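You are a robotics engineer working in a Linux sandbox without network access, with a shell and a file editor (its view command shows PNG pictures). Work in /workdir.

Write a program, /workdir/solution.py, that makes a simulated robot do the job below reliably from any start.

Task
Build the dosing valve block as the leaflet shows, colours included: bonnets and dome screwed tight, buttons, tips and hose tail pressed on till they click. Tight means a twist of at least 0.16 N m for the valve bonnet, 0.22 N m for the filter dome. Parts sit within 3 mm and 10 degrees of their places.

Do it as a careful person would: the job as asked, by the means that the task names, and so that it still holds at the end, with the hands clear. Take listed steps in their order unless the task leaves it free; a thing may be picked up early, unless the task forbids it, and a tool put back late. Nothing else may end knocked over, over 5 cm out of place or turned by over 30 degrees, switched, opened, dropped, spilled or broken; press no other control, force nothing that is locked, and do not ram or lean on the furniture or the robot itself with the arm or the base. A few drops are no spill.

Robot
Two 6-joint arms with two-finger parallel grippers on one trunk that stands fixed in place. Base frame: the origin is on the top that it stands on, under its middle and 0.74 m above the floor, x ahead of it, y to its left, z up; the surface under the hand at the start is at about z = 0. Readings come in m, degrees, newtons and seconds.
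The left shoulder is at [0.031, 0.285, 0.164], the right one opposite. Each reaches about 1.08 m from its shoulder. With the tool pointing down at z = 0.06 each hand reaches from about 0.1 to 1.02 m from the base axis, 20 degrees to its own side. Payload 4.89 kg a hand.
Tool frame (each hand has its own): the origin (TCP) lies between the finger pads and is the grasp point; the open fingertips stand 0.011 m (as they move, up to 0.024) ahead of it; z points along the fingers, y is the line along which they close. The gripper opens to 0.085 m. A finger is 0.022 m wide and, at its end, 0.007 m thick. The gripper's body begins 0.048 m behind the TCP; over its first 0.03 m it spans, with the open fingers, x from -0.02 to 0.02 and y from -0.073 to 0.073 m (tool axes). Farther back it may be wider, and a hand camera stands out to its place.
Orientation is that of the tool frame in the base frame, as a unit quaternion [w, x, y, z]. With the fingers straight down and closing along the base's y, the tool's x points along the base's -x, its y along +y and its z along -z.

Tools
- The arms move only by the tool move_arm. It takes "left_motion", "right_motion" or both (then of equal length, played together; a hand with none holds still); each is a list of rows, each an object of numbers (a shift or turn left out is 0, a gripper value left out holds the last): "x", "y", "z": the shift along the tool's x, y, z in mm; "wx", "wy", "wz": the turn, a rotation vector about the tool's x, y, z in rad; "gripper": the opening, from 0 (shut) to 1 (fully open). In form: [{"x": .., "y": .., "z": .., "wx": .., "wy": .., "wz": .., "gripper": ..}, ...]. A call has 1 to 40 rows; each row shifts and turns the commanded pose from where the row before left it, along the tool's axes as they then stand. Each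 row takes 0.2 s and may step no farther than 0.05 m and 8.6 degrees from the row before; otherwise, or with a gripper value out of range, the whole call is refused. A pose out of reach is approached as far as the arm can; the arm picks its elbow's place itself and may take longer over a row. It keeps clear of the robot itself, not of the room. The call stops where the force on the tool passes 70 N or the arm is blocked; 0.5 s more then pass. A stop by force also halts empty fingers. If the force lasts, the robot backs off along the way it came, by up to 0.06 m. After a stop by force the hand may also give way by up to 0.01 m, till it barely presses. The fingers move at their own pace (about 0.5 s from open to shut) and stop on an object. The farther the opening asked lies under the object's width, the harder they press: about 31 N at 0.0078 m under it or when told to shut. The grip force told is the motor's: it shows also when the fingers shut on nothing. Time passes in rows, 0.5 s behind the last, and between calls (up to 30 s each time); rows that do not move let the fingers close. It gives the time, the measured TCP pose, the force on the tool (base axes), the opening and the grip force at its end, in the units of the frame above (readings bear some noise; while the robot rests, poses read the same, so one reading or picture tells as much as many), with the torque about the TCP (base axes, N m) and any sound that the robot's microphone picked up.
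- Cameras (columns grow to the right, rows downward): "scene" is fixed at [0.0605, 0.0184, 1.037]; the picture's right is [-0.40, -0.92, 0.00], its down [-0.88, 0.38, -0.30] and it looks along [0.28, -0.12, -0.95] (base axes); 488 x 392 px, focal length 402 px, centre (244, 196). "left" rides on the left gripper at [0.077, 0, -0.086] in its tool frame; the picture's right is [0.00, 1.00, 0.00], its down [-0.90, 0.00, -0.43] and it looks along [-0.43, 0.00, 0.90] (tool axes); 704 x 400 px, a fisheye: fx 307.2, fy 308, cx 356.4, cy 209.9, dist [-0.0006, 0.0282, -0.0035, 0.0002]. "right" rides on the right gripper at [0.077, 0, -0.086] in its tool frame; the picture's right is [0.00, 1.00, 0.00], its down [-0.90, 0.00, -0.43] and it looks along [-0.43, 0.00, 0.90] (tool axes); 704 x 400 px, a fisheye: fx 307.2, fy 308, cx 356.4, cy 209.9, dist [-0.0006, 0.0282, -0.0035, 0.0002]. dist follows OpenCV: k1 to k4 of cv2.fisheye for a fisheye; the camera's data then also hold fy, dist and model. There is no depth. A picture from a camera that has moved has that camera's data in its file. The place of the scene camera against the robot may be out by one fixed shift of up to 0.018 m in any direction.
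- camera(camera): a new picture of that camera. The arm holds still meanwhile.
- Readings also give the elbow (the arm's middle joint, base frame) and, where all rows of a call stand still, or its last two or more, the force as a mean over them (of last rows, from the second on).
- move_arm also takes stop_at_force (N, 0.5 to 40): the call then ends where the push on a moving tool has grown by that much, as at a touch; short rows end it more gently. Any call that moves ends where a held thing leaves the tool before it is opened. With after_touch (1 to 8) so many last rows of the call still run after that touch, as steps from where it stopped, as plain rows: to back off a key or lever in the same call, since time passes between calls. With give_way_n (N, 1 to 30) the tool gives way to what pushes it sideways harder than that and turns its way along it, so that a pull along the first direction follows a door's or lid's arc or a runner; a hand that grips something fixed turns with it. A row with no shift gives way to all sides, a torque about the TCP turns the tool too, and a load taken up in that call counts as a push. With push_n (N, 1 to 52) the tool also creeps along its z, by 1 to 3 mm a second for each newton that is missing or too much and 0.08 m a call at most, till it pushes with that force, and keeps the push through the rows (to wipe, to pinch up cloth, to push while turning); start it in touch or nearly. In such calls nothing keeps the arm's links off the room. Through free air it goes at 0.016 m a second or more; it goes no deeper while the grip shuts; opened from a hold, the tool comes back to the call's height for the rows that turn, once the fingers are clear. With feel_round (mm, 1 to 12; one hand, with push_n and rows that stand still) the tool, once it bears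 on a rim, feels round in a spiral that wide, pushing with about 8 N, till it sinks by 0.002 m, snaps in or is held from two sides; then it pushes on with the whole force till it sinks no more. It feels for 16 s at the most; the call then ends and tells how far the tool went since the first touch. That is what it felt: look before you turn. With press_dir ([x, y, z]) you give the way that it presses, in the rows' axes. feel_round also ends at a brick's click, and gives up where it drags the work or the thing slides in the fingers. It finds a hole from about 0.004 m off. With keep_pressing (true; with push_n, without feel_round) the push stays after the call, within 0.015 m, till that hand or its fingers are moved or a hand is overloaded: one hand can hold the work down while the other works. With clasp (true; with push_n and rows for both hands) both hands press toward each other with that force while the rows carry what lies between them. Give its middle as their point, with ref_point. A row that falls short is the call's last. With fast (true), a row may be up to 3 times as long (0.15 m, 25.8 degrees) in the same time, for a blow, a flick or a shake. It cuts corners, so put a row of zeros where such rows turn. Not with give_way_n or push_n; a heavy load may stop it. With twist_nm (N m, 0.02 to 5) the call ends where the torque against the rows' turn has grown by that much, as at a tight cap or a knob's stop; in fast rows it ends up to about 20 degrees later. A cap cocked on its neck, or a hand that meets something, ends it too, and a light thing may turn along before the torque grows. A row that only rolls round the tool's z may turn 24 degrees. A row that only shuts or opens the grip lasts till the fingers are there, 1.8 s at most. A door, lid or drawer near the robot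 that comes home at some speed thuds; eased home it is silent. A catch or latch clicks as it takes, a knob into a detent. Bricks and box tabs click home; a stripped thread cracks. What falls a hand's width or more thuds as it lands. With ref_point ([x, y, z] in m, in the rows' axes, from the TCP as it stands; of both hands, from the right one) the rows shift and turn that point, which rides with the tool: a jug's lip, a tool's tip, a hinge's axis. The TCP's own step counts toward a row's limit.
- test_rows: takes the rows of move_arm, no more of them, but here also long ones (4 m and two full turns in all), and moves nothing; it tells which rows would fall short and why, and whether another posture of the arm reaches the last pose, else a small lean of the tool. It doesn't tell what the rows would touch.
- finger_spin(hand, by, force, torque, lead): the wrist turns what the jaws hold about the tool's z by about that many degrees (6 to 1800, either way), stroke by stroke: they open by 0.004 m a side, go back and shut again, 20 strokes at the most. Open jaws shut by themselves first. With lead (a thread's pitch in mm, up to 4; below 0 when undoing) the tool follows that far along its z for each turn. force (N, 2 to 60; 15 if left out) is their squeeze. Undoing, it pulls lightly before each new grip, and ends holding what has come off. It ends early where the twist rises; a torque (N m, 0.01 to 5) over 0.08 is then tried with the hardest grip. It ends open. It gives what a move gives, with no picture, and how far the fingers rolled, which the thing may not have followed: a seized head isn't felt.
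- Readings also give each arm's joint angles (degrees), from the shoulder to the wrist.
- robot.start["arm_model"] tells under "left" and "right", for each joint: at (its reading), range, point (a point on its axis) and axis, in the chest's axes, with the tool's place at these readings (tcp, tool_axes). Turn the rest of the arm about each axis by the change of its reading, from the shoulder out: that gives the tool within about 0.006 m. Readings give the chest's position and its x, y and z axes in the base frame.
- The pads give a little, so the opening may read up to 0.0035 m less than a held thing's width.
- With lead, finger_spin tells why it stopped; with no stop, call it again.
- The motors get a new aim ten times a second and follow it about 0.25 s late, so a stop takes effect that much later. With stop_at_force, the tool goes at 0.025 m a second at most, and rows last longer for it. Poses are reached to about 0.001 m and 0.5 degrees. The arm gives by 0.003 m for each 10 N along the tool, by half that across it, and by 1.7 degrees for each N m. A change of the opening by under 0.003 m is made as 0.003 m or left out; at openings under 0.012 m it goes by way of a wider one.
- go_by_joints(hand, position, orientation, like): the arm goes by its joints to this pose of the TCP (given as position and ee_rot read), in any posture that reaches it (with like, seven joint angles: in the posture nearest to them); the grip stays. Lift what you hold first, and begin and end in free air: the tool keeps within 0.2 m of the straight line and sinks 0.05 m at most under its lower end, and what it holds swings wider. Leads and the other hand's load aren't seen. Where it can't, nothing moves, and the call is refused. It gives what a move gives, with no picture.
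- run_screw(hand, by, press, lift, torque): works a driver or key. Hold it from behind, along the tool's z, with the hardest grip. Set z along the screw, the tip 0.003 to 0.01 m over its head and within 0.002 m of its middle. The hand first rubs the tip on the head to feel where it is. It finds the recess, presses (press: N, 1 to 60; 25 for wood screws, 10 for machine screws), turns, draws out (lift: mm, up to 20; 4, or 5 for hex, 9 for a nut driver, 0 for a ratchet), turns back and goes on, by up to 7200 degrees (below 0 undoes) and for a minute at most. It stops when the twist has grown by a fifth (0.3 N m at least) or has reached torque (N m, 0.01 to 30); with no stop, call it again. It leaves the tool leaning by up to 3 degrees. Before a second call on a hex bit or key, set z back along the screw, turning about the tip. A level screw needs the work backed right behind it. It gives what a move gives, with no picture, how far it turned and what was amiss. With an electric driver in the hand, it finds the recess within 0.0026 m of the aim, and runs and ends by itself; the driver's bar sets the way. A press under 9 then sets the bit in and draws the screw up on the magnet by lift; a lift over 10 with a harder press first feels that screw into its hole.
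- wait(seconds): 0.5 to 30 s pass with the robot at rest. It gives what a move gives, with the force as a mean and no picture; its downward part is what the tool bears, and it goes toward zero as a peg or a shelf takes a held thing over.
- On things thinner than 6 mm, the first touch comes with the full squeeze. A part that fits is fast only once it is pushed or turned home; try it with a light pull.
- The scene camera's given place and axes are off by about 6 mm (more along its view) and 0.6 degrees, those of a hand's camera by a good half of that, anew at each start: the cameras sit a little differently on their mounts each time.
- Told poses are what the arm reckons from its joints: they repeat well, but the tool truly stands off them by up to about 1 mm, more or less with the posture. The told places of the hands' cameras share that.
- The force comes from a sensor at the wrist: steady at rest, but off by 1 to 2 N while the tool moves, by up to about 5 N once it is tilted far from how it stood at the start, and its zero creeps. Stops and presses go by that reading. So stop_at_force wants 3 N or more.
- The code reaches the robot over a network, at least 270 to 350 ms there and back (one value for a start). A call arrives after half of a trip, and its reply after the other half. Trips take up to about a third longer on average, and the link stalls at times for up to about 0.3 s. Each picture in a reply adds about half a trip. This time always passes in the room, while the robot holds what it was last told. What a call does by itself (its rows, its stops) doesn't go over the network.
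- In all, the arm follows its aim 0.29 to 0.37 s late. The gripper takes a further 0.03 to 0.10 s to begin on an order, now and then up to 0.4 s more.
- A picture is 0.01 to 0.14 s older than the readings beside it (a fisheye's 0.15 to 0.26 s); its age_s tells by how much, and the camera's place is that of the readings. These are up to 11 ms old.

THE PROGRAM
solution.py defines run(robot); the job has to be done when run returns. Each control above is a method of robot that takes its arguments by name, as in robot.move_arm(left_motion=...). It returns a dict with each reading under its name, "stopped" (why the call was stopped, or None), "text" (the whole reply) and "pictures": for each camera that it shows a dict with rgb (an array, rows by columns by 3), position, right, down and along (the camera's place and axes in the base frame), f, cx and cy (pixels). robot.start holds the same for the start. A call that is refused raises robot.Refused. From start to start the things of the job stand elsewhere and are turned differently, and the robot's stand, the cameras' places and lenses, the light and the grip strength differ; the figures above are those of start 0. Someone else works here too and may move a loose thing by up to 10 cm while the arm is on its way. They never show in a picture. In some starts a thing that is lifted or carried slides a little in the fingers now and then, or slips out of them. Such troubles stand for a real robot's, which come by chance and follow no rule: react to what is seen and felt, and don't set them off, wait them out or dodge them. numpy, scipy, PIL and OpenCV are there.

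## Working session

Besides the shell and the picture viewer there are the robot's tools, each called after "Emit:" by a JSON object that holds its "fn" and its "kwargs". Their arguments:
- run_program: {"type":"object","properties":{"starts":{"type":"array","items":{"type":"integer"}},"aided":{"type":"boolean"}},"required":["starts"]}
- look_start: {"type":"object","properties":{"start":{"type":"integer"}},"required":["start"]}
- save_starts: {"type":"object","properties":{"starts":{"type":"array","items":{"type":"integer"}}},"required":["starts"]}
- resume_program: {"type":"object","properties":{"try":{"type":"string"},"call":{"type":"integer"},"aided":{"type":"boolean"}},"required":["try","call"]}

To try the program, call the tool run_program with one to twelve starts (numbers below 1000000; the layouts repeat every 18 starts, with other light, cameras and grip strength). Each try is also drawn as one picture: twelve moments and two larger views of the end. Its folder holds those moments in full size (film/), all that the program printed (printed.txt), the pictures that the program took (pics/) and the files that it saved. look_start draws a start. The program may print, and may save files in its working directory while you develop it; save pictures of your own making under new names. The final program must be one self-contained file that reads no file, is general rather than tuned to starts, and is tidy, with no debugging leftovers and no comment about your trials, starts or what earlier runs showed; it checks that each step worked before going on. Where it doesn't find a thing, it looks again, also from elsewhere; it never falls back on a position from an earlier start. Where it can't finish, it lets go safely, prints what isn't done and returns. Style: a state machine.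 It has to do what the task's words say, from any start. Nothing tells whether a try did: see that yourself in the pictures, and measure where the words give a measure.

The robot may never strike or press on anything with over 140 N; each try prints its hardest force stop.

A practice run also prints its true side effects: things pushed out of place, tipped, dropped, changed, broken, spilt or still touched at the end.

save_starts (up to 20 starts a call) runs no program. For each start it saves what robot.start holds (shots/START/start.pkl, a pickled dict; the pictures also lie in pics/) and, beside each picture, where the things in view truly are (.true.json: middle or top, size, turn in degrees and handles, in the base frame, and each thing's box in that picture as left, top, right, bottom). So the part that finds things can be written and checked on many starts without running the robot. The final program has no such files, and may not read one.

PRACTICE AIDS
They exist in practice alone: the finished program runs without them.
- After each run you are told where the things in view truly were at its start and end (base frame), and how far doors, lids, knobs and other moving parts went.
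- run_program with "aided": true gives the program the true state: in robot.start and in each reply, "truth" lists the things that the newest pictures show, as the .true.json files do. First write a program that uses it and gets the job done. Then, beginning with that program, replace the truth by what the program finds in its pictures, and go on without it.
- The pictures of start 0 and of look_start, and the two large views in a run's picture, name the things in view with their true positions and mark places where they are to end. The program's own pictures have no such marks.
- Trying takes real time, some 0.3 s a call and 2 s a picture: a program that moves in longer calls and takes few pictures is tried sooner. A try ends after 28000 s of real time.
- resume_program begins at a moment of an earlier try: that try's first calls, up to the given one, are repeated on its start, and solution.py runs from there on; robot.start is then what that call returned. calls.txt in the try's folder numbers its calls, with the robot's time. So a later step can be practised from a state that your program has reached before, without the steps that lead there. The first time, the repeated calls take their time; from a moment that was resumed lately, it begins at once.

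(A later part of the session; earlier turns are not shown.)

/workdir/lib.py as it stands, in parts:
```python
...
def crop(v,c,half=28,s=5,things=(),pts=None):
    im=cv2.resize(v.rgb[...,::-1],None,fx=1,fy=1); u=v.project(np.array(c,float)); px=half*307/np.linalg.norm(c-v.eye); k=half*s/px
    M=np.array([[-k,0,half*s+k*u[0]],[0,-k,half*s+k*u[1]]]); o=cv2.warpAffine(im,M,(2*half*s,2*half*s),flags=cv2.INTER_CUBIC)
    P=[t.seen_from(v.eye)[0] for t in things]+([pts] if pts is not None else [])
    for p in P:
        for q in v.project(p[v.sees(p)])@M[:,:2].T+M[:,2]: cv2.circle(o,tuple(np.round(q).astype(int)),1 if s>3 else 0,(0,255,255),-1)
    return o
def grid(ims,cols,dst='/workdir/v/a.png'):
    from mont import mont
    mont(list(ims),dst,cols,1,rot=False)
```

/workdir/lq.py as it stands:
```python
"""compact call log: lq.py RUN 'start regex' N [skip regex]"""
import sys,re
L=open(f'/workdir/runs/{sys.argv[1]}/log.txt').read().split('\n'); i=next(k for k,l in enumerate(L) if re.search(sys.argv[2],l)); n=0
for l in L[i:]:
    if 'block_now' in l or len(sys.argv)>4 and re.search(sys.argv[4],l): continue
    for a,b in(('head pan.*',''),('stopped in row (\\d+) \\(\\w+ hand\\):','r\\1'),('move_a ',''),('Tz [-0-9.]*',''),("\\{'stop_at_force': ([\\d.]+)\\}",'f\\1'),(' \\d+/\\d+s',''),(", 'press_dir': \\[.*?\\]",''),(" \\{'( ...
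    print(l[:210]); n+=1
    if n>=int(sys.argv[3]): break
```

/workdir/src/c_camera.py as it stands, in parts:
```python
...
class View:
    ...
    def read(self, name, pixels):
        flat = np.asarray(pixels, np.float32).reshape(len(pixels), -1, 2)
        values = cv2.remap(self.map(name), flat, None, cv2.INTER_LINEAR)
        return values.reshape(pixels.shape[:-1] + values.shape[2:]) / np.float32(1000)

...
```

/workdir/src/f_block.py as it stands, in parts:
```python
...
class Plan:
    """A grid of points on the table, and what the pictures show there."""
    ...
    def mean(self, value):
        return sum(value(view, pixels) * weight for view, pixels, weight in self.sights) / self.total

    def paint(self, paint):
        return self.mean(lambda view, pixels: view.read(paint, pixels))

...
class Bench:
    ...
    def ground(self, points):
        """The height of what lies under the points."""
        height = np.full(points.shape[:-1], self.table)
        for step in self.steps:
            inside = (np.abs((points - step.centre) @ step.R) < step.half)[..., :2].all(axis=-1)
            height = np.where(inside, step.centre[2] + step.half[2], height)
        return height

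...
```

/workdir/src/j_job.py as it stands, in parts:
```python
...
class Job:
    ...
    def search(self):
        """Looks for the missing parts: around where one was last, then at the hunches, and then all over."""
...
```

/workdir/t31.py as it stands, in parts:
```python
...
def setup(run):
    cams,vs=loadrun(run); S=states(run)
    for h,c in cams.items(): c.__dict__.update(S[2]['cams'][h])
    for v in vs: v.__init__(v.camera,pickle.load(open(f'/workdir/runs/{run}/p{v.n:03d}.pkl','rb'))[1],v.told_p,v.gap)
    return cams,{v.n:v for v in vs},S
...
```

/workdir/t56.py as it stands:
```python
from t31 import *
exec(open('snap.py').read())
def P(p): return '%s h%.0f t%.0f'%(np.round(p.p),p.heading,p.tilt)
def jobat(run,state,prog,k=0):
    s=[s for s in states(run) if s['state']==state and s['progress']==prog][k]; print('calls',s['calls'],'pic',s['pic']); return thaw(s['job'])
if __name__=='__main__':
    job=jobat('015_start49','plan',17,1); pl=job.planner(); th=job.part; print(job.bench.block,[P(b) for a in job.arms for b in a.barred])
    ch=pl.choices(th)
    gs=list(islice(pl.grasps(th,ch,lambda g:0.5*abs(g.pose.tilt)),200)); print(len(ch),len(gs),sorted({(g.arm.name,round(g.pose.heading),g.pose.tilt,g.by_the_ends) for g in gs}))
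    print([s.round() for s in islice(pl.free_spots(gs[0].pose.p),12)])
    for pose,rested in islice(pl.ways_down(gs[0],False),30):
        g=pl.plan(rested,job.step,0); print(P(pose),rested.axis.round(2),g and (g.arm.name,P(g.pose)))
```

```bash
cd /workdir; python lq.py 030_start121 'survey' 62 'test_r|camera| pic |^#' | cut -c1-150; echo ......; python lq.py 030_start120 '== choose purple tip' 70 'test_r|camera| pic |g 85|g 84' | cut -c1-150
```

```text
== survey gasket (left) 
 survey 
 blue button [224.4 204.6 17.5] l0.0 h37 s1.34
 white nozzle [309.6 92. 26.8] l0.0 h-61 s1.28
 red button [224.6 -395.4 16.8] l0.0 h58 s1.23
 green seat [277.7 -336.3 16. ] l0.0 h-138 s1.23
 green seat [254.4 115. 16.2] l0.0 h-109 s1.22
 yellow tip [204.9 44.6 25.8] l0.0 h-114 s1.22
 brass hose tail [204.5 -34.9 33.2] l0.0 h41 s1.20
 steel spring [436.2 196.7 20.4] l0.0 h49 s1.18
 white bonnet [315. -395.4 35. ] l0.0 h131 s1.18
 blue stem [441.8 -76.2 45. ] l0.0 h37 s1.16
 orange gasket [204.8 -164.8 18.9] l0.0 h118 s1.15
 red stem [415.2 -305.4 45. ] l0.0 h-133 s1.09
 teal filter [267.6 -83.2 30. ] l0.0 h-164 s1.02
 black dome [384.5 255.4 37. ] l0.0 h88 s0.85
 steel spring [415.7 -377.4 19. ] l0.0 h150 s0.85
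 black nozzle [334.7 -305.1 26.5] l0.0 h85 s0.73
 white bonnet [340.2 178.3 29.7] l87.9 h36 s0.87
 purple tip [127.8 -317.2 6.9] l91.4 h-165 s0.69
 spare steel spring [334.2 114.8 16. ] l0.0 h-157 s0.57
 spare white bonnet [187.9 -371.4 32.5] l81.3 h-179 s0.32 
== choose gasket (left) 
== plan gasket (left) 
 NO PLAN 
== clear gasket (left)
== shove gasket (left)
== inspect gasket (left)
 examine orange gasket [205.1 -165.1 18.5] l0.0 h-37 s1.31 snug 0.55 n2 
== plan gasket (left)
 NO PLAN 
== clear gasket (left)
== shove gasket (left)
== inspect gasket (left)
 examine orange gasket [205.4 -164.9 18.3] l0.0 h-39 s1.31 snug 0.58 n2 
== plan gasket (left)
 NO PLAN 
== clear gasket (left)
== shove gasket (left)
== inspect gasket (left)
 examine orange gasket [205.2 -165.1 18.3] l0.0 h-43 s1.30 snug 0.55 n2 
== plan gasket (left)
 NO PLAN 
== clear gasket (left)
== shove gasket (left)
== inspect gasket (left)
 examine orange gasket [205.2 -165. 18.3] l0.0 h-40 s1.28 snug 0.54 n2 
== plan gasket (left)
 NO PLAN 
== clear gasket (left)
== shove gasket (left)
== inspect gasket (left)
 examine orange gasket [205.1 -165. 18.5] l0.0 h-43 s1.30 snug 0.56 n2 
== plan gasket (left)
 NO PLAN 
== clear gasket (left)
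== shove gasket (left)
== inspect gasket (left)
 examine orange gasket [205.1 -165.1 18.3] l0.0 h-47 s1.28 snug 0.53 n2 
== plan gasket (left)
 NO PLAN 
== clear gasket (left)
......
== choose purple tip (right) 
== inspect purple tip (right) 
 examine purple tip [209.9 -282.3 16.4] l89.8 h167 s1.32 snug 0.63 n3 
== plan purple tip (right) 
 right [217.4 -284.1 36.4] h-13 t20.0 open 25 > [261.8 -169.4 35.8] h-30 t19.8 STAGED 
== approach purple tip (right) 
#518 r [270.9 -281.1 115.7] F [-2.1 -1.6 0.7] g 25.9/0 
#519 r [217.2 -284.2 81.9] F [-1.6 -0.2 0.7] g 25.9/0 
 follow purple tip [209.9 -282.5 16.4] l89.8 h166 s1.19 d[0.1 -0.2 -0. ] snug 0.53 
== pick purple tip (right) 
#522 r [217.8 -283.9 36.4] F [-1.2 -0.3 0.5] g 25.9/0 f4.5 
#523 r [217.8 -283.9 36.6] F [-1.1 -0.2 1.1] g 13.7/31 
#524 r [217.9 -284.1 81. ] F [-1.2 0. -0.5] g 13.7/31 
== carry purple tip (right) 
#526 r [262.2 -169.6 58. ] F [-1.3 -0.4 -0.1] g 13.7/31 
== aim purple tip (right) 
 in_hand tip d[0.1 -0.1 -0. ] turn[-0. -0. 0.] s0.93 snug 0.40 
== set_down purple tip (right) 
#528 r [262.2 -169.4 42.1] F [-1.1 0.5 3.7] g 13.7/31 f4.5 
#529 r [262.2 -169.1 42. ] F [-1.1 1.9 1.1] g 13.7/31 f3.5 r2 TOUCH 
#530 r [261.6 -169.8 42.2] F [-0.4 -0.2 2.2] g 21.5/0 
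#531 r [261.1 -169.3 91.6] F [-1. -0.4 0. ] g 21.5/0 
== inspect purple tip (right) 
#533 r [261.6 -168.3 92.7] F [-1. -0.3 0.2] g 21.5/0 
 examine purple tip [256.2 -164.5 16.3] l90.0 h150 s1.36 snug 0.55 n3 
== plan purple tip (right) 
 right [243.6 -157.2 35.5] h150 t40.0 open 25 > [354.6 -180.4 87.6] h-15 t-50.0 
== approach purple tip (right) 
#545 r [265.3 -171.2 80. ] F [-1.2 -0.3 0.1] g 25.5/0 
#546 r [243.5 -156.7 80.4] F [0.9 -0.3 -0.4] g 25.5/0 
 follow purple tip [256.6 -164.6 16.3] l90.0 h151 s1.23 d[0.4 -0.1 -0. ] snug 0.44 
== pick purple tip (right) 
#549 r [244. -157.5 41.2] F [0.7 -0.9 0.9] g 25.5/0 f4.5 r14 TOUCH 
#550 r [244.3 -156.9 41.7] F [0.6 -1. 0. ] g 25.5/0 f4.5 r3 TOUCH 
#551 r [243.9 -157.6 41.6] F [0.6 -0.4 -0.8] g 25.5/0 
#552 r [243.6 -157.7 86.8] F [0.7 -0.3 -0.4] g 25.5/0 
== inspect purple tip (right)
#554 r [244.3 -157. 86.8] F [0.7 -0.1 -0.8] g 25.5/0 
 examine purple tip [256.1 -164.2 16.3] l89.8 h150 s1.36 snug 0.56 n3 
== plan purple tip (right)
 right [243.4 -156.9 35.5] h150 t40.0 open 25 > [354.7 -180.4 87.7] h-15 t-49.8 
== approach purple tip (right)
#566 r [266.3 -170.7 80.9] F [-1.2 -0.2 -0.1] g 25.9/0 
#567 r [244.2 -156.9 81.1] F [0.8 -0.1 -0.7] g 25.9/0 
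 follow purple tip [256.2 -164.8 16.3] l89.8 h152 s1.07 d[0.1 -0.6 0. ] snug 0.51 
== pick purple tip (right)
#570 r [243.8 -157.1 41.6] F [0.5 -0.4 1. ] g 25.9/0 f4.5 r14 TOUCH 
#571 r [243.6 -157.3 41.4] F [0.9 0.4 0.6] g 25.9/1 f4.5 r3 TOUCH 
#572 r [243.7 -157.3 41.5] F [0.7 0.3 -0.1] g 25.9/0 
#573 r [243.4 -157.6 86.2] F [0.9 -0.3 -0.6] g 25.9/0 
== inspect purple tip (right)
#575 r [243.4 -157.6 86.1] F [0.8 -0.4 -0.5] g 25.9/0 
 examine purple tip [256.2 -164.2 16.3] l89.9 h150 s1.37 snug 0.54 n3 
== plan purple tip (right)
 right [243.5 -157.1 35.5] h150 t40.0 open 25 > [354.7 -180.4 87.6] h-15 t-49.9 
== approach purple tip (right)
#587 r [265.8 -170.7 80.2] F [-1.5 -0.3 0.2] g 25.2/0 
#588 r [243.7 -157.1 80.8] F [0.9 -0.7 -0.4] g 25.2/0 
 follow purple tip [256.3 -164.4 16.3] l89.9 h152 s1.20 d[0.2 -0.1 0. ] snug 0.57 
== pick purple tip (right)
#591 r [244. -157.2 41.7] F [1. -0.7 0.7] g 25.2/0 f4.5 r14 TOUCH 
#592 r [244. -157. 41.7] F [0.5 -1. 0.7] g 25.2/0 f4.5 r3 TOUCH 
#593 r [244. -157. 41.7] F [0.5 -1. 0. ] g 25.2/0 
#594 r [243.7 -157.3 86.6] F [1. -0.4 -1.2] g 25.2/0 
== inspect purple tip (right)
#596 r [243.7 -157.3 86.6] F [0.7 -0.4 -1.1] g 25.2/0 
 examine purple tip [256. -164.2 16.3] l89.3 h151 s1.35 snug 0.52 n3 
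== plan purple tip (right)
 right [245.1 -158.1 35.5] h151 t40.0 open 25 > [354.9 -180.4 85.8] h-15 t-49.3 
== approach purple tip (right)
```

```bash
cd /workdir; cat src/f_block.py
```

```text
# ---------------------------------------------------------------- the block and its surroundings

BLOCK_HEIGHT, MAT_HEIGHT = 43.0, 9.0
PITCH = 90.0                    # between the bosses
FRONT = -52.0                   # the row of holes, from the bosses
LEFT, MIDDLE, RIGHT = PITCH, 0.0, -PITCH
LEAFLET_WIDTH, LEAFLET_DEPTH, LEAFLET_HEIGHT = 420.0, 184.0, 262.0


def boss(bore, height, ring=None):
    return Shape("boss", ring, [
        (0, -1, None), (28, -1, None), (28, 0, ring and ""), (26, 0, ring), (20.4, 0, ring and ""),
        (17, 0, None), (17, height, None), (bore + 1, height, ""), (bore, height, ""), (bore, height - 2, None),
        (0, height - 2, None)])


def hole(radius):
    return Shape("hole", None, [(0, -1, None), (radius + 2, -1, None), (radius + 2, 0, ""), (radius, 0, "dark"),
                                (0, 0, None)])


LANDMARKS = [(boss(10.7, 18), 0, LEFT), (boss(11.4, 16, "blue"), 0, MIDDLE), (boss(11.4, 16, "red"), 0, RIGHT),
             (hole(6), FRONT, LEFT), (hole(7.5), FRONT, MIDDLE), (hole(7.5), FRONT, RIGHT)]


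@dataclass(frozen=True)
class Block:
    """The block's frame: its origin lies on the top face under the middle boss, x points away."""
    origin: np.ndarray
    heading: float

    @property
    def R(self):
        return about_z(self.heading)

    def point(self, x, y, z=0.0):
        return np.stack(np.broadcast_arrays(x, y, z), axis=-1) @ self.R.T + self.origin

    def local(self, points):
        return (points - self.origin) @ self.R

    def box(self, low, high):
        low, high = np.array(low, float), np.array(high, float)
        return Box(self.point(*(low + high) / 2), self.R, (high - low) / 2)

    @property
    def marks(self):
        return [Thing(shape, self.point(x, y, shape.height / 2), UP, 1.0) for shape, x, y in LANDMARKS]

    def seen_from(self, eye):
        return [np.concatenate(column) for column in zip(*(mark.seen_from(eye) for mark in self.marks))]


class Landmarks(Thing):
    """The block's bosses and holes as one thing, whose axis is the block's x."""

    @property
    def block(self):
        return Block(self.centre, heading_of(self.axis))

    def seen_from(self, eye):
        return self.block.seen_from(eye)


class Plan:
    """A grid of points on the table, and what the pictures show there."""

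    STEP = 3.0

    def __init__(self, views, height_at, seen=None):
        xs, ys = np.arange(30, 760, self.STEP), np.arange(-600, 600, self.STEP)
        self.points = np.stack([*np.meshgrid(xs, ys, indexing="ij"), np.zeros((len(xs), len(ys)))], axis=-1)
        self.points[..., 2] = height_at(self.points)
        self.sights = []
        for view in views:
            sparse = self.points[::3, ::3]
            weight = view.sees(sparse) * (300 / np.linalg.norm(sparse - view.eye, axis=-1)) ** 4
            if seen:
                weight *= seen(view.eye, sparse)
            weight = cv2.erode(np.float32(weight).repeat(3, 0).repeat(3, 1), np.ones((3, 3)))
            self.sights.append((view, np.float32(view.project(self.points)), weight[:len(xs), :len(ys)]))
        self.total = sum(weight for _, _, weight in self.sights) + np.full((len(xs), len(ys)), 0.02, np.float32)

    def mean(self, value):
        return sum(value(view, pixels) * weight for view, pixels, weight in self.sights) / self.total

    def paint(self, paint):
        return self.mean(lambda view, pixels: view.read(paint, pixels))

    def clutter(self):
        """How much the edges round each point run in all directions, unlike those of a straight border."""
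        def measure(view, pixels):
            a, b, clear = cv2.split(cv2.GaussianBlur(view.read("grain", pixels), (0, 0), 5 / self.STEP))
            return clear - np.hypot(a, b)
        clutter = self.mean(measure)
        return clutter - cv2.medianBlur(np.uint8(255 * clutter.clip(0, 1)), 41) / 255

    def peaks(self, values, least, apart, most):
        values, found = values.copy(), []
        while len(found) < most and values.max() > least:
            i, j = np.unravel_index(values.argmax(), values.shape)
            found.append(self.points[i, j])
            cv2.circle(values, (int(j), int(i)), int(apart / self.STEP), 0, -1)
        return found


class Relief:
    """Things of one height that stand on the marked cells of a plan."""

    def __init__(self, plan, cells, top):
        self.corner, self.top = plan.points[0, 0, :2], top
        self.away = Plan.STEP * (ndimage.distance_transform_edt(~cells) - 0.5) if cells.any() else 999.0 + cells

    def distance(self, points):
        cells = np.moveaxis(points[..., :2] - self.corner, -1, 0) / Plan.STEP
        away = ndimage.map_coordinates(self.away, cells.reshape(2, -1), order=1, mode="nearest")
        return np.hypot(np.maximum(away.reshape(cells.shape[1:]), 0), np.maximum(points[..., 2] - self.top, 0))


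def find_block(views):
    """Finds the blue and the red ring a pitch apart; None if they don't show."""
    plan = Plan(views, lambda points: BLOCK_HEIGHT)
    radius = plan.STEP * np.hypot(*np.mgrid[-12:13, -12:13])
    ring, beside = abs(radius - 23) < 4, (radius < 15) | (abs(radius - 33) < 3)
    kernel = ring / ring.sum() - beside / beside.sum()
    blues, reds = (plan.peaks(cv2.filter2D(plan.paint(paint), -1, kernel), 0.15, 30, 4) for paint in ("blue", "red"))
    for blue in blues:
        for red in reds:
            if abs(np.linalg.norm(blue - red) - PITCH) < 9:
                return Block(blue, heading_of(blue - red) - 90)
    return None


def sight_marks(view, block):
    """Where the block's marks show, by a wide search: points, their offsets in pixels, and the slopes of these."""
    grid = np.mgrid[-18:18.1, -18:18.1].reshape(2, -1).T
    for mark in block.marks:
        points, tangents, _, _ = mark.seen_from(view.eye)
        seen, ray = view.sees(points), mark.centre - view.eye
        if seen.mean() > 0.6:
            across = unit([np.cross(ray, view.R[:, 0]), np.cross(ray, np.cross(ray, view.R[:, 0]))])
            best = grid[view.support(points[seen], tangents[seen], grid @ across).argmax()]
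            scale = view.focal[0] / np.linalg.norm(ray)
            yield np.array([mark.centre] * 2), scale * best, scale * across, 2


def sight_edges(view, block, reach):
    """The same for the edges that lie near the marks' outlines, with the number of points that were tried."""
    points, tangents, _, _ = block.seen_from(view.eye)
    seen = view.sees(points)
    if seen.any():
        offsets, found, slopes = view.find_edges(points[seen], tangents[seen], reach)
        yield points[seen][found], offsets[found], slopes[found], seen.sum()


def calibrate(camera, views, block):
    """Fits the camera's mounting and the block's pose to the pictures; None if they don't agree."""
    camera.error, camera.offset = np.zeros(6), np.zeros(3)
    spread, strayed = np.array([5, 5, 5, 1, 1, 1, 10, 10, 10, 4]), np.zeros(10)
    for reach in (None, None, 5, 4, 3, 2, 2):
        slopes, offsets, count = [], [], 0
        for view in views:
            view.update()
            for points, offset, slope, tried in sight_edges(view, block, reach) if reach else sight_marks(view, block):
                turns = [np.radians(np.cross(points - pivot, slope)) for pivot in (view.eye, block.origin)]
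                slopes.append(np.hstack([-slope @ view.tool_R, -turns[0] @ view.tool_R, slope, turns[1][:, 2:]]))
                offsets.append(offset)
                count += tried
        if count < 16:
            return None
        offsets = np.concatenate(offsets)
        step = robust_step(np.vstack(slopes), offsets, reach / 4 if reach else 3, spread, strayed)
        strayed += step
        camera.error = strayed[:6].copy()
        block = Block(block.origin + step[6:9], block.heading + step[9])
    return block if (np.abs(offsets) < 0.8).sum() > 0.7 * count else None


def balance_white(camera, views, block):
    x, y = np.meshgrid(np.arange(-60.0, 21, 8), [-55.0, -45, -35, 35, 45, 55])
    points = block.point(x.ravel(), y.ravel())
    tones = np.vstack([view.read("tone", view.project(points))[view.sees(points)] for view in views])
    camera.white = 2 * np.log(np.median(tones, axis=0))


def find_leaflet(views, block):
    """The frame in the middle of the leaflet's foot, found by its two slanting sides."""
    slope, shifts = np.array([LEAFLET_DEPTH, 0, LEAFLET_HEIGHT]), np.arange(-90, 90.1, 1.5)
    sides = np.vstack([np.outer(np.linspace(0.03, 0.55, 20), slope) + [0, y, 0]
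                       for y in (-LEAFLET_WIDTH / 2, LEAFLET_WIDTH / 2)])
    best, found = -np.inf, None
    for back in np.arange(86, 117, 5.0):
        for turn in np.arange(-4.5, 4.6, 1.5):
            foot = Block(block.point(back, 0, -BLOCK_HEIGHT), block.heading + turn)
            points, moves = foot.point(*sides.T), np.outer(shifts, foot.R[:, 1])
            total = np.zeros(len(shifts))
            for view in views:
                shown = view.sees(points)
                if shown.any():
                    total += shown.sum() * view.support(points[shown], foot.R @ unit(slope), moves)
            if total.max() > best:
                best, found = total.max(), Block(foot.origin + moves[total.argmax()], foot.heading)
    return found


class Bench:
    """What stays put: the table, the block on its mat and the leaflet."""

    def __init__(self, block, leaflet):
        self.block, self.leaflet = block, leaflet
        self.table = block.origin[2] - BLOCK_HEIGHT
        self.steps = [block.box([-230, -390, -60], [80, 390, MAT_HEIGHT - BLOCK_HEIGHT]),
                      block.box([-82, -148, -60], [42, 148, -30]),
                      block.box([-70, -125, -60], [30, 125, 0])]
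        lean = np.degrees(np.arctan2(LEAFLET_DEPTH, LEAFLET_HEIGHT))
        length = np.hypot(LEAFLET_DEPTH, LEAFLET_HEIGHT)
        panel_R = leaflet.R @ about_y(lean)
        self.panel = Box(leaflet.origin + panel_R @ [30, 0, length / 2], panel_R,
                         np.array([33, LEAFLET_WIDTH / 2 + 2, length / 2 + 4]))
        self.top = Box(np.array([0, 0, self.table - 100]), np.eye(3), np.array([3000, 3000, 100]))
        self.bosses = [Post(block.point(0, y, height), 15.8) for y, height in ((LEFT, 18), (MIDDLE, 16), (RIGHT, 16))]
        self.fixtures = [self.panel, leaflet.box([0, -LEAFLET_WIDTH / 2, 0], [LEAFLET_DEPTH, LEAFLET_WIDTH / 2, 10]),
                         *self.bosses, *(Post(SHOULDER * [1, side, 1] + 70 * UP, 80) for side in (1, -1)),
                         Post(np.array([-20.0, 0, 900]), 70)]
        self.stands = self.bystanders = None

    @property
    def solids(self):
        return [self.top, *self.steps, *self.fixtures, self.stands, self.bystanders]

    def find_props(self, views):
        """Notes the parts' wooden stands, and what is larger and warm in colour, as things to keep off."""
        plan = Plan(views, lambda points: self.ground(points) + 11, self.in_sight)
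        wood, orange = plan.paint("wood") > 0.4, plan.paint("orange") > 0.6
        on_mat = self.ground(plan.points) > self.table
        stands = wood & on_mat & ~ndimage.binary_dilation(orange, iterations=2)
        warm = ndimage.binary_fill_holes(ndimage.binary_dilation((wood | orange) & ~on_mat, iterations=4))
        self.stands = Relief(plan, ndimage.binary_fill_holes(stands), self.table + MAT_HEIGHT + 12.5)
        self.bystanders = Relief(plan, ndimage.binary_opening(warm, np.ones((13, 13))), self.table + 95)

    def open_ground(self, points):
        """Which points lie where a part may be found."""
        x, y, _ = np.moveaxis(self.block.local(points), -1, 0)
        free = (x < 230) & (abs(y) < 500) & (self.bystanders.distance(points) > 5)
        for _, mark_x, mark_y in LANDMARKS:
            free &= np.hypot(x - mark_x, y - mark_y) > 12
        for solid in self.fixtures:
            free &= solid.distance(points) > 5
        return free

    def ground(self, points):
        """The height of what lies under the points."""
        height = np.full(points.shape[:-1], self.table)
        for step in self.steps:
            inside = (np.abs((points - step.centre) @ step.R) < step.half)[..., :2].all(axis=-1)
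            height = np.where(inside, step.centre[2] + step.half[2], height)
        return height

    def in_sight(self, eye, points):
        """Which points neither the block nor the leaflet hides from an eye."""
        hidden = np.False_
        for box in (self.steps[-1], self.panel):
            origin, rays = (eye - box.centre) @ box.R, (points - eye) @ box.R
            hidden = hidden | ray_hits_box(origin, rays, 1 - box.half, box.half - 1)
        return ~hidden
```

```bash
cd /workdir; export OMP_NUM_THREADS=1 OPENBLAS_NUM_THREADS=1; cat > t84.py <<'E'
from t56 import *
ims=[]
for run in sys.argv[1:]:
    job=jobat(run,'choose',0); b=job.bench; cams,V,S=setup(run); views=[V[n] for n in range(1,13)]
    plan=Plan(views,lambda p:b.ground(p)+11,b.in_sight)
    rgb=np.dstack([plan.mean(lambda v,px:v.read('tone',px)[...,c]**2) for c in (2,1,0)]).clip(0,255).astype(np.uint8)
    g=next(t for t in job.loose if t.shape is GASKET).centre
    i,j=int((g[0]-30)/3),int((g[1]+600)/3); sl=np.s_[max(i-25,0):i+25,j-25:j+85]
    m=np.zeros_like(rgb); m[...,2]=255*(b.stands.away<0); m[...,1]=255*(b.bystanders.away<0); m[...,0]=255*plan.paint('wood').clip(0,1)
    ims+=[cv2.resize(a[sl][::-1,::-1],None,fx=4,fy=4,interpolation=cv2.INTER_NEAREST) for a in (rgb,m)]
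grid(ims,4)
E
python t84.py 030_start120 030_start121 030_start103 030_start112 030_start116 030_start119 030_start118 030_start122 030_start123 030_start115
```

```text
calls 55 pic 22
calls 55 pic 22
calls 55 pic 22
calls 55 pic 22
calls 55 pic 22
calls 55 pic 22
calls 55 pic 22
calls 55 pic 22
calls 55 pic 22
calls 55 pic 22
```

View /workdir/v/a.png

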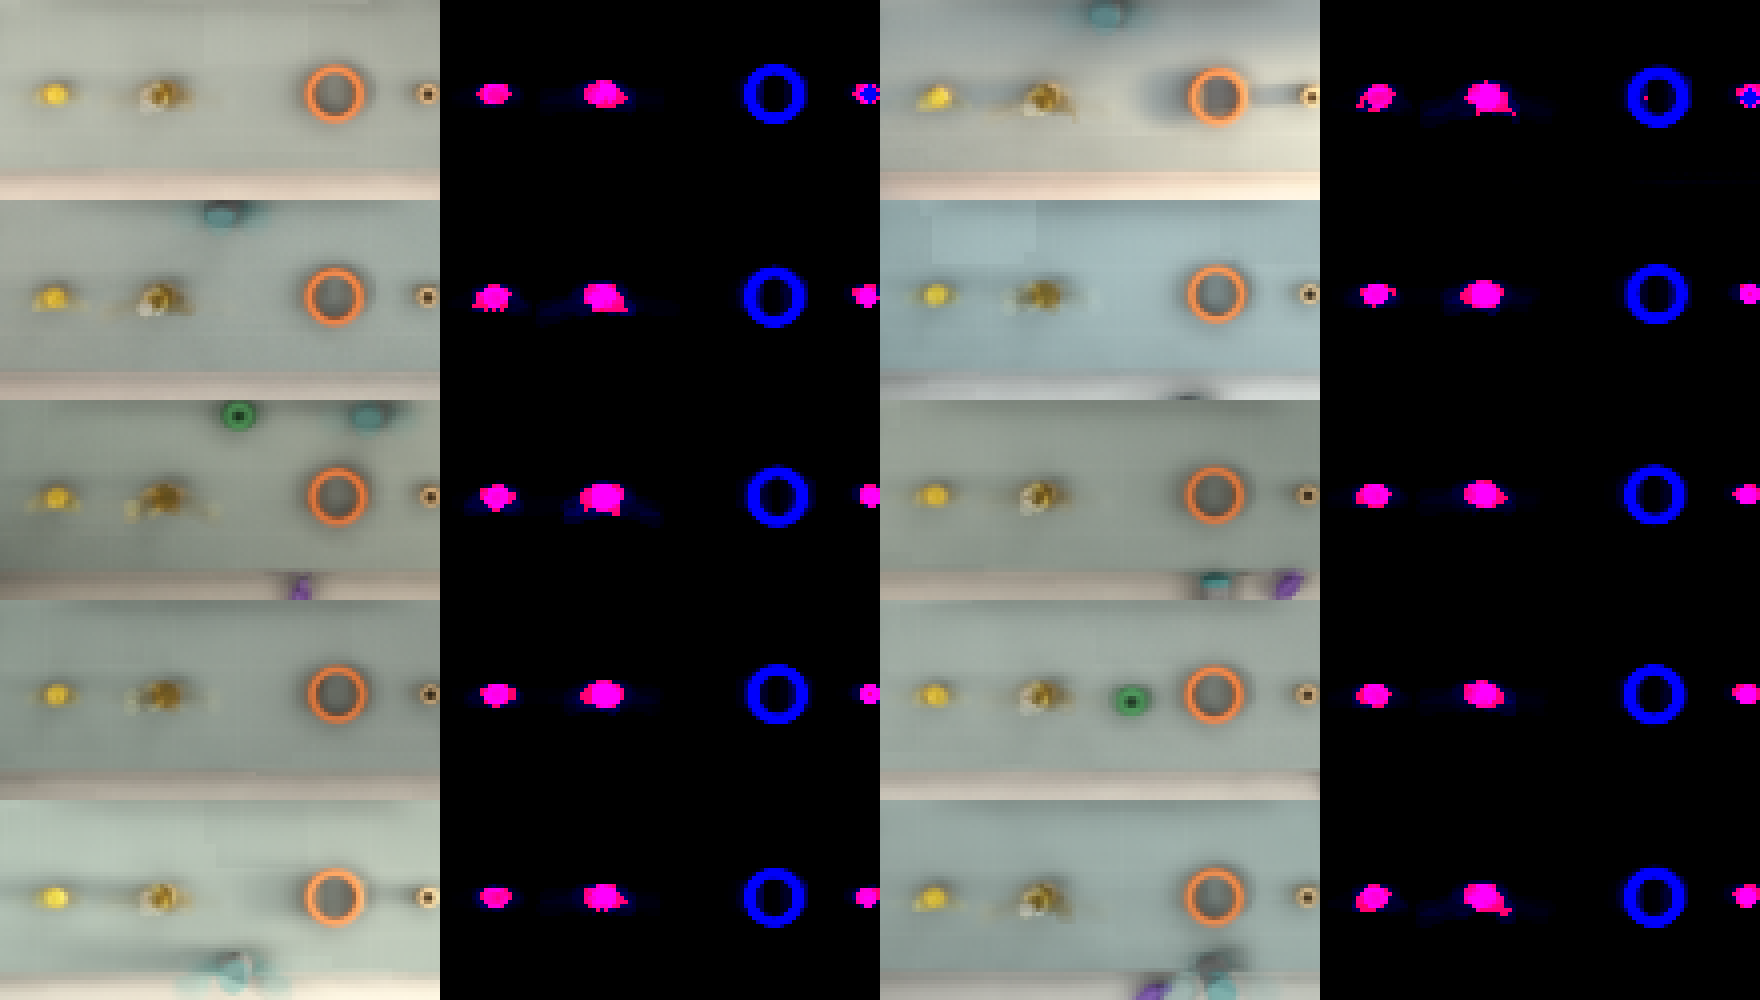

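```bash
cd /workdir; export OMP_NUM_THREADS=1 OPENBLAS_NUM_THREADS=1; cat > t85.py <<'E'
from t56 import *
run='030_start120'; cams,V,S=setup(run); ims=[]
s=[s for s in S if s['state']=='inspect' and s['progress']==17][1]
c=A(255,-165,14)
for n in range(s['pic']+1,s['pic']+4):
    v=V[n]; x,y=np.meshgrid(np.arange(-30,31,10),np.arange(-30,31,10)); pts=c+np.column_stack([x.ravel(),y.ravel(),np.full(x.size,2.5)])
    ims.append(crop(v,c,45,6,pts=pts)); print(v.eye.round())
grid(ims,3)
E
python t85.py; python lq.py 030_start116 '== plan gasket' 26 'test_r|camera| pic |g 85|g 84' | cut -c1-150;  python lq.py 030_start119 '== plan gasket' 12 'test_r|camera| pic |g 85|g 84' | cut -c1-150; grep -n "class Post" -A12 src/a_geometry.py;  grep -n "class Box" -A12 src/a_geometry.py
```

```text
[ 219. -166.  160.]
[ 151. -107.  105.]
[ 359. -224.  106.]
== plan gasket (left) 
 right [220.9 -61.3 42.3] h-75 t0.0 open 21 > [375. 111.4 87.5] h0 t0.0 
== approach gasket (left) 
#58 r [365.3 3. 210.1] F [0.3 0.1 -0.3] g 21.9/0 
#59 r [221.3 -62.1 87.6] F [0.1 0. 0.5] g 21.9/0 
 follow orange gasket [205.3 -64.9 19.1] l0.0 h-112 s1.34 d[0.6 0.7 -0. ] snug 0.60 
== pick gasket (left) 
#62 r [221.9 -61.2 42.7] F [0.3 -0.1 0.7] g 21.9/0 f4.5 
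#63 r [221.9 -61.1 42.7] F [0.5 0.5 1. ] g 5.9/0 
#64 r [221.9 -61.1 42.7] F [0.7 0.8 0.7] g 20.8/0 
#65 r [221.6 -61.2 87.3] F [0.4 0. 0.4] g 20.8/0 
== inspect gasket (left)
#67 r [221.4 -60.4 87.1] F [0.7 0. 0.6] g 20.8/0 
 examine orange gasket [207.1 -65.1 18.5] l0.0 h-103 s1.31 snug 0.49 n2 
== plan gasket (left)
 right [223.8 -65. 41.7] h-90 t0.0 open 21 > [375. 111.4 87.5] h0 t-0.0 
== approach gasket (left)
#76 r [203.1 -68. 87. ] F [0.4 -0.9 0.9] g 21.9/0 
#77 r [224.2 -65.3 86.6] F [0.3 -0.1 0.6] g 21.9/0 
 follow orange gasket [207.1 -65.1 18.5] l0.0 h-118 s1.34 d[0. -0.1 -0. ] snug 0.67 
== pick gasket (left)
#80 r [223.5 -65.1 42.3] F [0.4 0.5 0.9] g 21.9/0 f4.5 
#81 r [223.5 -65.1 42.3] F [0.3 0.5 0.9] g 9.2/9 
#82 r [223.7 -65. 87.2] F [0. 0. 0.3] g 9.2/9 
== carry gasket (left)
#84 r [374.2 111.6 108.8] F [-0.5 -0.1 0.8] g 9.2/9 
== plan gasket (left) 
 right [237.8 -161.3 41.9] h75 t0.0 open 21 > [424.8 11.6 87.2] h0 t0.0 
== approach gasket (left) 
#58 r [415.8 -99. 210.1] F [0.4 -0.1 -0.5] g 22.0/0 
#59 r [237.5 -160.8 87.2] F [0.3 -0.1 0. ] g 22.0/0 
 follow orange gasket [254.8 -165.2 18.7] l0.0 h67 s1.33 d[0.9 0.4 -0. ] snug 0.58 
== pick gasket (left) 
#62 r [238.8 -160.7 42.7] F [0.2 0.2 0.3] g 22.0/0 f4.5 
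#63 r [238.7 -160.7 42.7] F [-0.1 -0.1 0.6] g 6.0/0 
#64 r [238.7 -160.7 42.7] F [0.3 -0.1 0.4] g 20.8/0 
#65 r [238.4 -161.3 87.1] F [-0.3 0. -0.6] g 20.8/0 
== inspect gasket (left)
112:class Post:
113-    """An upright cylinder that reaches down to the table."""
114-    top: np.ndarray
115-    radius: float
116-
117-    def distance(self, points):
118-        d = points - self.top
119-        return corner_distance(np.hypot(d[..., 0], d[..., 1]) - self.radius, d[..., 2])
120-
121-
122-def corner_distance(a, b):
123-    """The distance from a corner, given those from its two faces; negative inside."""
124-    return np.hypot(np.maximum(a, 0), np.maximum(b, 0)) + np.minimum(np.maximum(a, b), 0)
101:class Box:
102-    centre: np.ndarray
103-    R: np.ndarray
104-    half: np.ndarray
105-
106-    def distance(self, points):
107-        over = np.abs((points - self.centre) @ self.R) - self.half
108-        return np.linalg.norm(np.maximum(over, 0), axis=-1) + np.minimum(over.max(axis=-1), 0)
109-
110-
111-@dataclass
112-class Post:
113-    """An upright cylinder that reaches down to the table."""
```

View /workdir/v/a.png

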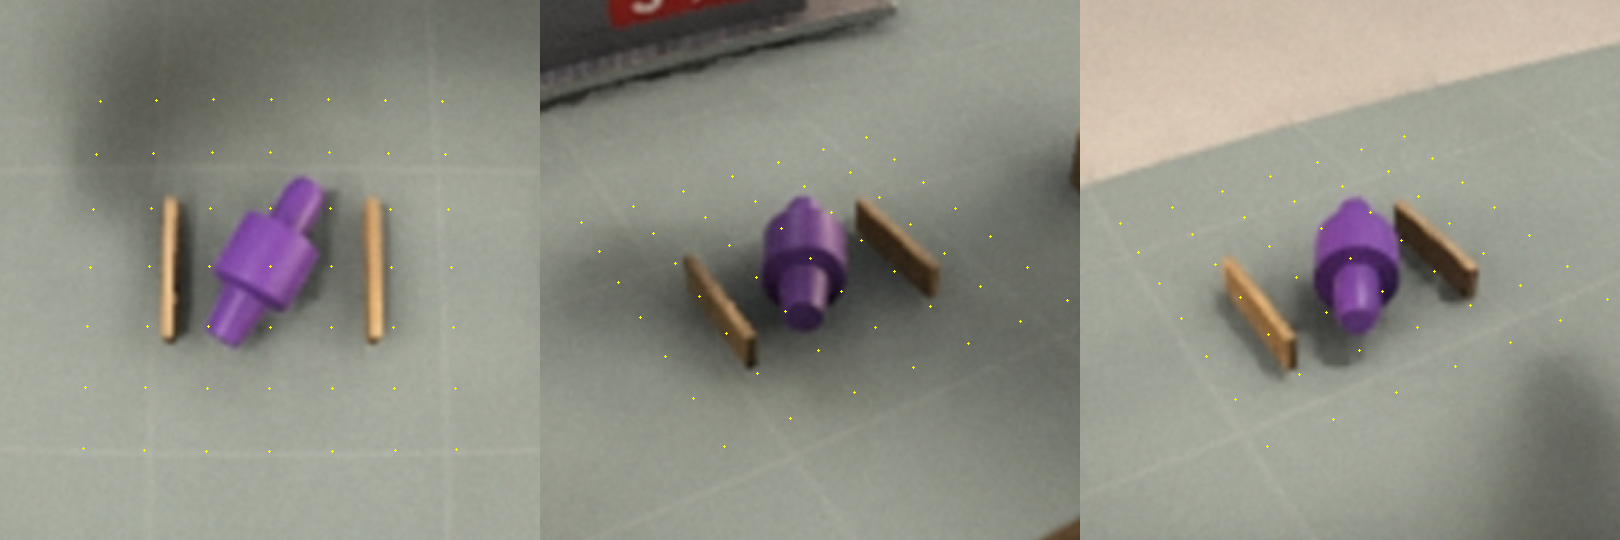

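```bash
cd /workdir; for r in runs/030_* runs/026_* runs/025_*; do python - <<E
import re
L=open('$r/log.txt').read().split('\n')
i=[k for k,l in enumerate(L) if l.startswith('== pick gasket')]
for k in i[:1]:
    pl=[l for l in L[:k] if ' open ' in l][-1]; fo=[l for l in L[:k] if 'follow' in l][-1]
    g=[l for l in L[k:k+5] if 'move_a' in l and 'stop_at' not in l][0]
    print('$(basename $r)',re.search(r'h\S+',pl.split(']')[1]).group(0),'ring z',fo.split(']')[0].split()[-1],'tcp z',g.split(']')[0].split()[-1],re.search(r' g \S+',g).group(0), 'checks',sum(l.startswith('== check gasket') for l in L),'unhook',sum(l.startswith('== unhook') for l in L))
E
done
```

```text
030_start103 h75 ring z 18.4 tcp z 42.  g 8.4/8 checks 1 unhook 0
030_start104 h75 ring z 17.5 tcp z 40.9  g 8.5/28 checks 1 unhook 0
030_start112 h-75 ring z 17.9 tcp z 41.3  g 8.3/20 checks 3 unhook 0
030_start113 h-75 ring z 18.4 tcp z 41.9  g 8.4/24 checks 3 unhook 1
030_start115 h-75 ring z 18.9 tcp z 42.9  g 8.6/34 checks 1 unhook 0
030_start116 h-75 ring z 19.1 tcp z 42.7  g 5.9/0 checks 1 unhook 0
030_start118 h-75 ring z 18.2 tcp z 41.4  g 8.5/7 checks 1 unhook 0
030_start119 h75 ring z 18.7 tcp z 42.7  g 6.0/0 checks 1 unhook 0
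030_start120 h-75 ring z 18.4 tcp z 42.4  g 8.5/22 checks 1 unhook 0
030_start122 h-75 ring z 18.7 tcp z 42.  g 8.5/36 checks 1 unhook 0
030_start123 h75 ring z 18.4 tcp z 42.6  g 8.4/26 checks 1 unhook 0
026_start59 h75 ring z 17.8 tcp z 40.9  g 8.4/28 checks 1 unhook 0
026_start60 h-75 ring z 18.3 tcp z 41.7  g 8.5/10 checks 1 unhook 0
026_start67 h-75 ring z 18.1 tcp z 41.3  g 8.4/9 checks 1 unhook 0
026_start68 h-75 ring z 18.1 tcp z 41.6  g 8.3/7 checks 1 unhook 0
026_start70 h-75 ring z 18.7 tcp z 42.  g 8.4/25 checks 1 unhook 0
026_start71 h75 ring z 18.1 tcp z 41.3  g 8.5/9 checks 1 unhook 0
026_start72 h-75 ring z 18.4 tcp z 41.1  g 8.3/6 checks 1 unhook 0
026_start73 h-75 ring z 18.1 tcp z 40.9  g 8.4/7 checks 1 unhook 0
026_start74 h-75 ring z 18.4 tcp z 41.3  g 8.4/6 checks 1 unhook 0
026_start75 h-75 ring z 18.9 tcp z 41.6  g 8.4/27 checks 1 unhook 0
026_start81 h-75 ring z 17.9 tcp z 41.2  g 8.3/13 checks 1 unhook 0
026_start85 h75 ring z 19.1 tcp z 42.2  g 8.4/26 checks 1 unhook 0
025_start54 h-75 ring z 18.7 tcp z 41.5  g 8.3/7 checks 1 unhook 0
025_start55 h-75 ring z 17.8 tcp z 40.8  g 8.5/22 checks 1 unhook 0
025_start57 h-75 ring z 18.1 tcp z 40.5  g 8.4/10 checks 1 unhook 0
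025_start58 h-75 ring z 18.1 tcp z 40.9  g 8.4/11 checks 1 unhook 0
025_start59 h-75 ring z 18.7 tcp z 42.4  g 8.4/28 checks 1 unhook 0
025_start60 h75 ring z 18.4 tcp z 41.5  g 8.5/10 checks 1 unhook 0
025_start61 h-75 ring z 18.3 tcp z 41.3  g 8.4/24 checks 1 unhook 0
025_start65 h-75 ring z 18.1 tcp z 41.7  g 8.4/23 checks 1 unhook 0
025_start66 h75 ring z 18.5 tcp z 41.4  g 8.4/8 checks 1 unhook 0
025_start67 h-75 ring z 18.4 tcp z 40.6  g 8.4/9 checks 1 unhook 0
025_start68 h-75 ring z 18.2 tcp z 41.1  g 8.3/7 checks 1 unhook 0
025_start85 h-75 ring z 19.8 tcp z 42.8  g 6.4/0 checks 1 unhook 0
```

```bash
cd /workdir; python lq.py 030_start104 '== plan seat \(right' 42 'test_r|camera| pic |g 85|g 84' | cut -c1-150; echo ....; python lq.py 030_start104 '== choose bonnet \(right' 75 'test_r|camera| pic |g 85|g 84' | cut -c1-150
```

```text
== plan seat (right) 
 left [305.5 115.3 40.9] h0 t0.0 open 34 > [425.8 -184.7 87.4] h0 t0.0 
== approach seat (right) 
#103 l [479.2 500.7 360.2] F [-0.1 -0.3 0.5] g 34.0/0 
#104 l [305.7 114.3 86.1] F [0.2 -0.2 0.5] g 34.0/0 
 follow green seat [305.1 115.3 16. ] l0.0 h153 s1.21 d[-0.5 0. -0. ] snug 0.68 
== pick seat (right) 
#107 l [304.4 114.9 41.7] F [0.4 -0.1 0.9] g 34.0/0 f4.5 
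#108 l [304.3 114.9 42. ] F [-0.6 0.4 3.7] g 20.7/14 
#109 l [304.4 114.9 85.9] F [0. -0.1 0.4] g 20.7/14 
== carry seat (right) 
#111 l [424.9 -184.8 113.6] F [-0.3 -0.5 0.7] g 20.7/14 
== aim seat (right) 
 in_hand seat d[0.1 -0. 0.1] turn[0. 0.1 0. ] s1.03 snug 0.50 
== insert seat (right) 
#113 l [425.1 -185.1 96.7] F [-0.6 -0.3 1.2] g 20.7/14 f4.5 
#114 l [425.1 -184. 91.9] F [-0.5 -0.3 0.6] g 20.7/14 f4.5 r5 TOUCH 
#115 l [420.7 -183.5 88.1] F [-0.3 -1.3 1.2] g 20.5/14 {'push_n': 9, 'feel_round': 3} r8 it sank and bears again, or is held from two sides the left t
#116 l [420.9 -183.9 87.9] F [-0.2 -0.3 1.4] g 20.5/14 f6 r5 TOUCH 
#117 l [420.9 -183.9 87.9] F [-0.2 0. 1. ] g 29.9/0 
#118 l [420.7 -183.8 138. ] F [-0.4 0. 0.9] g 29.9/0 
== check seat (right)
#120 l [420.6 -183.9 137.8] F [-0.2 -0.2 0.7] g 29.9/0 
 in_place seat (right) [-0. -0.4 2.3] lean 2.7 s0.83 snug 0.34 
== check seat (right)
 in_place seat (right) [-0.1 -0.4 2.4] lean 6.5 s0.84 snug 0.37 
== press seat (right)
#135 l [415.9 -189.8 115.5] F [-0.7 0.7 -0.5] g 0.0/31 
#136 l [425. -184.5 115.9] F [-0.1 -0.6 0.5] g 0.0/32 
#137 l [425.3 -184.6 96.7] F [-0.1 0.2 1.8] g 0.0/32 f4.5 r11 TOUCH 
#138 l [424.2 -184.1 89.8] F [-1.8 2.1 12. ] g 0.0/29 {'push_n': 12} 
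#139 l [424.1 -184. 115. ] F [-0.4 -0.5 0.6] g 0.0/32 
== check seat (right)
#141 l [424.4 -184.2 119.2] F [0.1 -0.4 0.5] g 0.0/31 
 in_place seat (right) [0.1 -0.2 -0.3] lean 2.7 s1.07 snug 0.57 
== tick_off seat (right)
== choose filter (left) 
== plan filter (left) 
 right [152. -201.2 52. ] h0 t0.0 open 32 > [425.8 -4.6 108. ] h0 t-0.0 
== approach filter (left) 
#155 r [480.5 -499.9 360.7] F [0.2 -0.3 -0.3] g 32.4/0 
#156 r [151.9 -201.2 97. ] F [0.5 -0.4 0.3] g 32.4/0 
....
== choose bonnet (right) 
== inspect bonnet (right) 
#331 r [425.4 -95.1 149.1] F [0.1 -0.1 -0.5] g 47.6/0 
 examine white bonnet [430.9 108.4 29. ] l89.4 h54 s0.75 snug 0.35 n3 
== plan bonnet (right) 
 left [443. 125.1 37.9] h54 t55.0 open 51 > [391. 177.8 55.7] h60 t-34.4 STAGED 
== approach bonnet (right) 
#344 l [479.3 500.1 359.8] F [0.3 -0.3 1.5] g 46.7/0 
#345 l [479.3 500.2 359.7] F [0.2 0.1 1.1] g 51.5/0 
#346 l [441.3 124.8 83.2] F [0.7 -1.5 4.7] g 51.5/0 
 follow white bonnet [428.9 106.1 29. ] l89.4 h53 s0.90 d[-2. -2.3 -0.1] snug 0.41 
== plan bonnet (right)
 left [440.7 122. 38.9] h53 t50.0 open 51 > [390.5 176.9 54.9] h60 t-39.4 STAGED 
== approach bonnet (right)
#350 l [439.8 121.8 83.7] F [1.1 -1.2 3.7] g 51.5/0 
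 follow white bonnet [428.7 105.9 28.9] l89.4 h53 s0.90 d[-0.3 -0.2 -0.1] snug 0.46 
== pick bonnet (right)
#353 l [439.9 122. 38.8] F [1. -1.3 4. ] g 51.5/0 f4.5 
#354 l [439.9 122. 38.7] F [1.2 -1.2 4.1] g 38.4/38 
#355 l [439.7 121.8 83.4] F [1. -1.1 3.1] g 38.4/38 
== carry bonnet (right)
#357 l [390.2 177.1 77.2] F [-0.3 3. -0.7] g 38.4/39 
== aim bonnet (right)
 in_hand bonnet d[-1. 0. 1.2] turn[0. 0.4 -0. ] s0.71 snug 0.49 
== set_down bonnet (right)
#359 l [389.3 176.6 61. ] F [0. 2.6 -0.6] g 38.4/38 f4.5 
#360 l [389.1 176.6 56.2] F [-0.2 3. 0.1] g 38.4/39 f3.5 r5 TOUCH 
#361 l [389.1 176.6 56.1] F [0. 2.8 -0.3] g 47.6/0 
#362 l [388.8 176.8 106.3] F [0.1 2.1 -1.4] g 47.6/0 
== inspect bonnet (right)
#364 l [388.9 176.7 106.3] F [-0.1 2.3 -1.5] g 47.6/0 
 examine white bonnet [395.1 185.1 35. ] l180.0 h85 s1.29 snug 0.57 n2 
== plan bonnet (right)
 NO PLAN 
== clear bonnet (right)
== shove bonnet (right)
#375 r [479.5 -500. 359.9] F [-0.1 -0.2 -0.4] g 0.0/32 
#376 r [353.7 165.6 80.1] F [0.2 -0.3 -0.4] g 0.0/31 
#378 r [353.3 165.5 34.6] F [0.4 -0.2 -0.1] g 0.0/31 f4.5 
#379 r [384.3 179.9 34.5] F [-0.1 -0.4 0.2] g 0.0/32 f4.5 
#380 r [383.6 179.2 79.6] F [-0.1 -0.5 -0.7] g 0.0/31 
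== inspect bonnet (right)
#382 r [479.9 -500.5 360.7] F [0.2 -0.1 -0.3] g 0.0/32 
 examine white bonnet [411.5 192.4 35. ] l180.0 h105 s1.27 snug 0.57 n2 
== plan bonnet (right)
 NO PLAN 
== clear bonnet (right)
== shove bonnet (right)
#392 r [454.2 203.4 80.6] F [0.3 -0.5 -0.4] g 0.0/31 
#394 r [454.4 203.8 34.9] F [-0.2 -0.3 -0.2] g 0.0/31 f4.5 
#395 r [421.3 195. 34.3] F [0.3 -0.5 -0.3] g 0.0/32 f4.5 
#396 r [421.3 194.8 79.9] F [0.6 -0.2 -0.6] g 0.0/31 
== inspect bonnet (right)
#398 r [478.3 -498.8 362.2] F [0.3 0.1 -0.3] g 0.0/31 
 examine white bonnet [390.7 189.3 35. ] l180.0 h148 s1.29 snug 0.53 n2 
== plan bonnet (right)
 NO PLAN 
== clear bonnet (right)
== shove bonnet (right)
#408 r [351.7 190.5 77.9] F [0. -0.3 0. ] g 0.0/31 
#410 r [350.3 191.4 35. ] F [0.3 -0.4 -0.2] g 0.0/31 f4.5 
#411 r [383.6 189.7 34.5] F [-0.5 -0.2 -0.3] g 0.0/29 f4.5 
#412 r [384. 188.9 79.9] F [0.3 -0.3 -0.5] g 0.0/29 
== inspect bonnet (right)
#414 r [482.8 -499.7 358.5] F [-0.2 0.1 -0.1] g 0.0/31 
 examine white bonnet [414.3 190. 35. ] l180.0 h126 s1.31 snug 0.54 n2 
== plan bonnet (right)
 left [407.8 190. 37. ] h0 t-25.0 open 51 > [397. 186.3 35.2] h30 t65.0 STAGED 
== approach bonnet (right)
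#423 l [411.6 182.9 91.4] F [0.2 1.6 0.4] g 51.3/0 
#424 l [407. 190.1 82.1] F [-0.4 1.1 2.1] g 51.3/0 
 follow white bonnet [414.7 190.1 35. ] l180.0 h16 s1.15 d[0.5 0.1 -0.1] snug 0.56 
== pick bonnet (right)
#427 l [406.8 190.2 36.8] F [-0.2 1.4 2.1] g 51.3/0 f4.5 
#428 l [406.8 190.2 36.9] F [0. 1.4 1.7] g 38.9/38 
```

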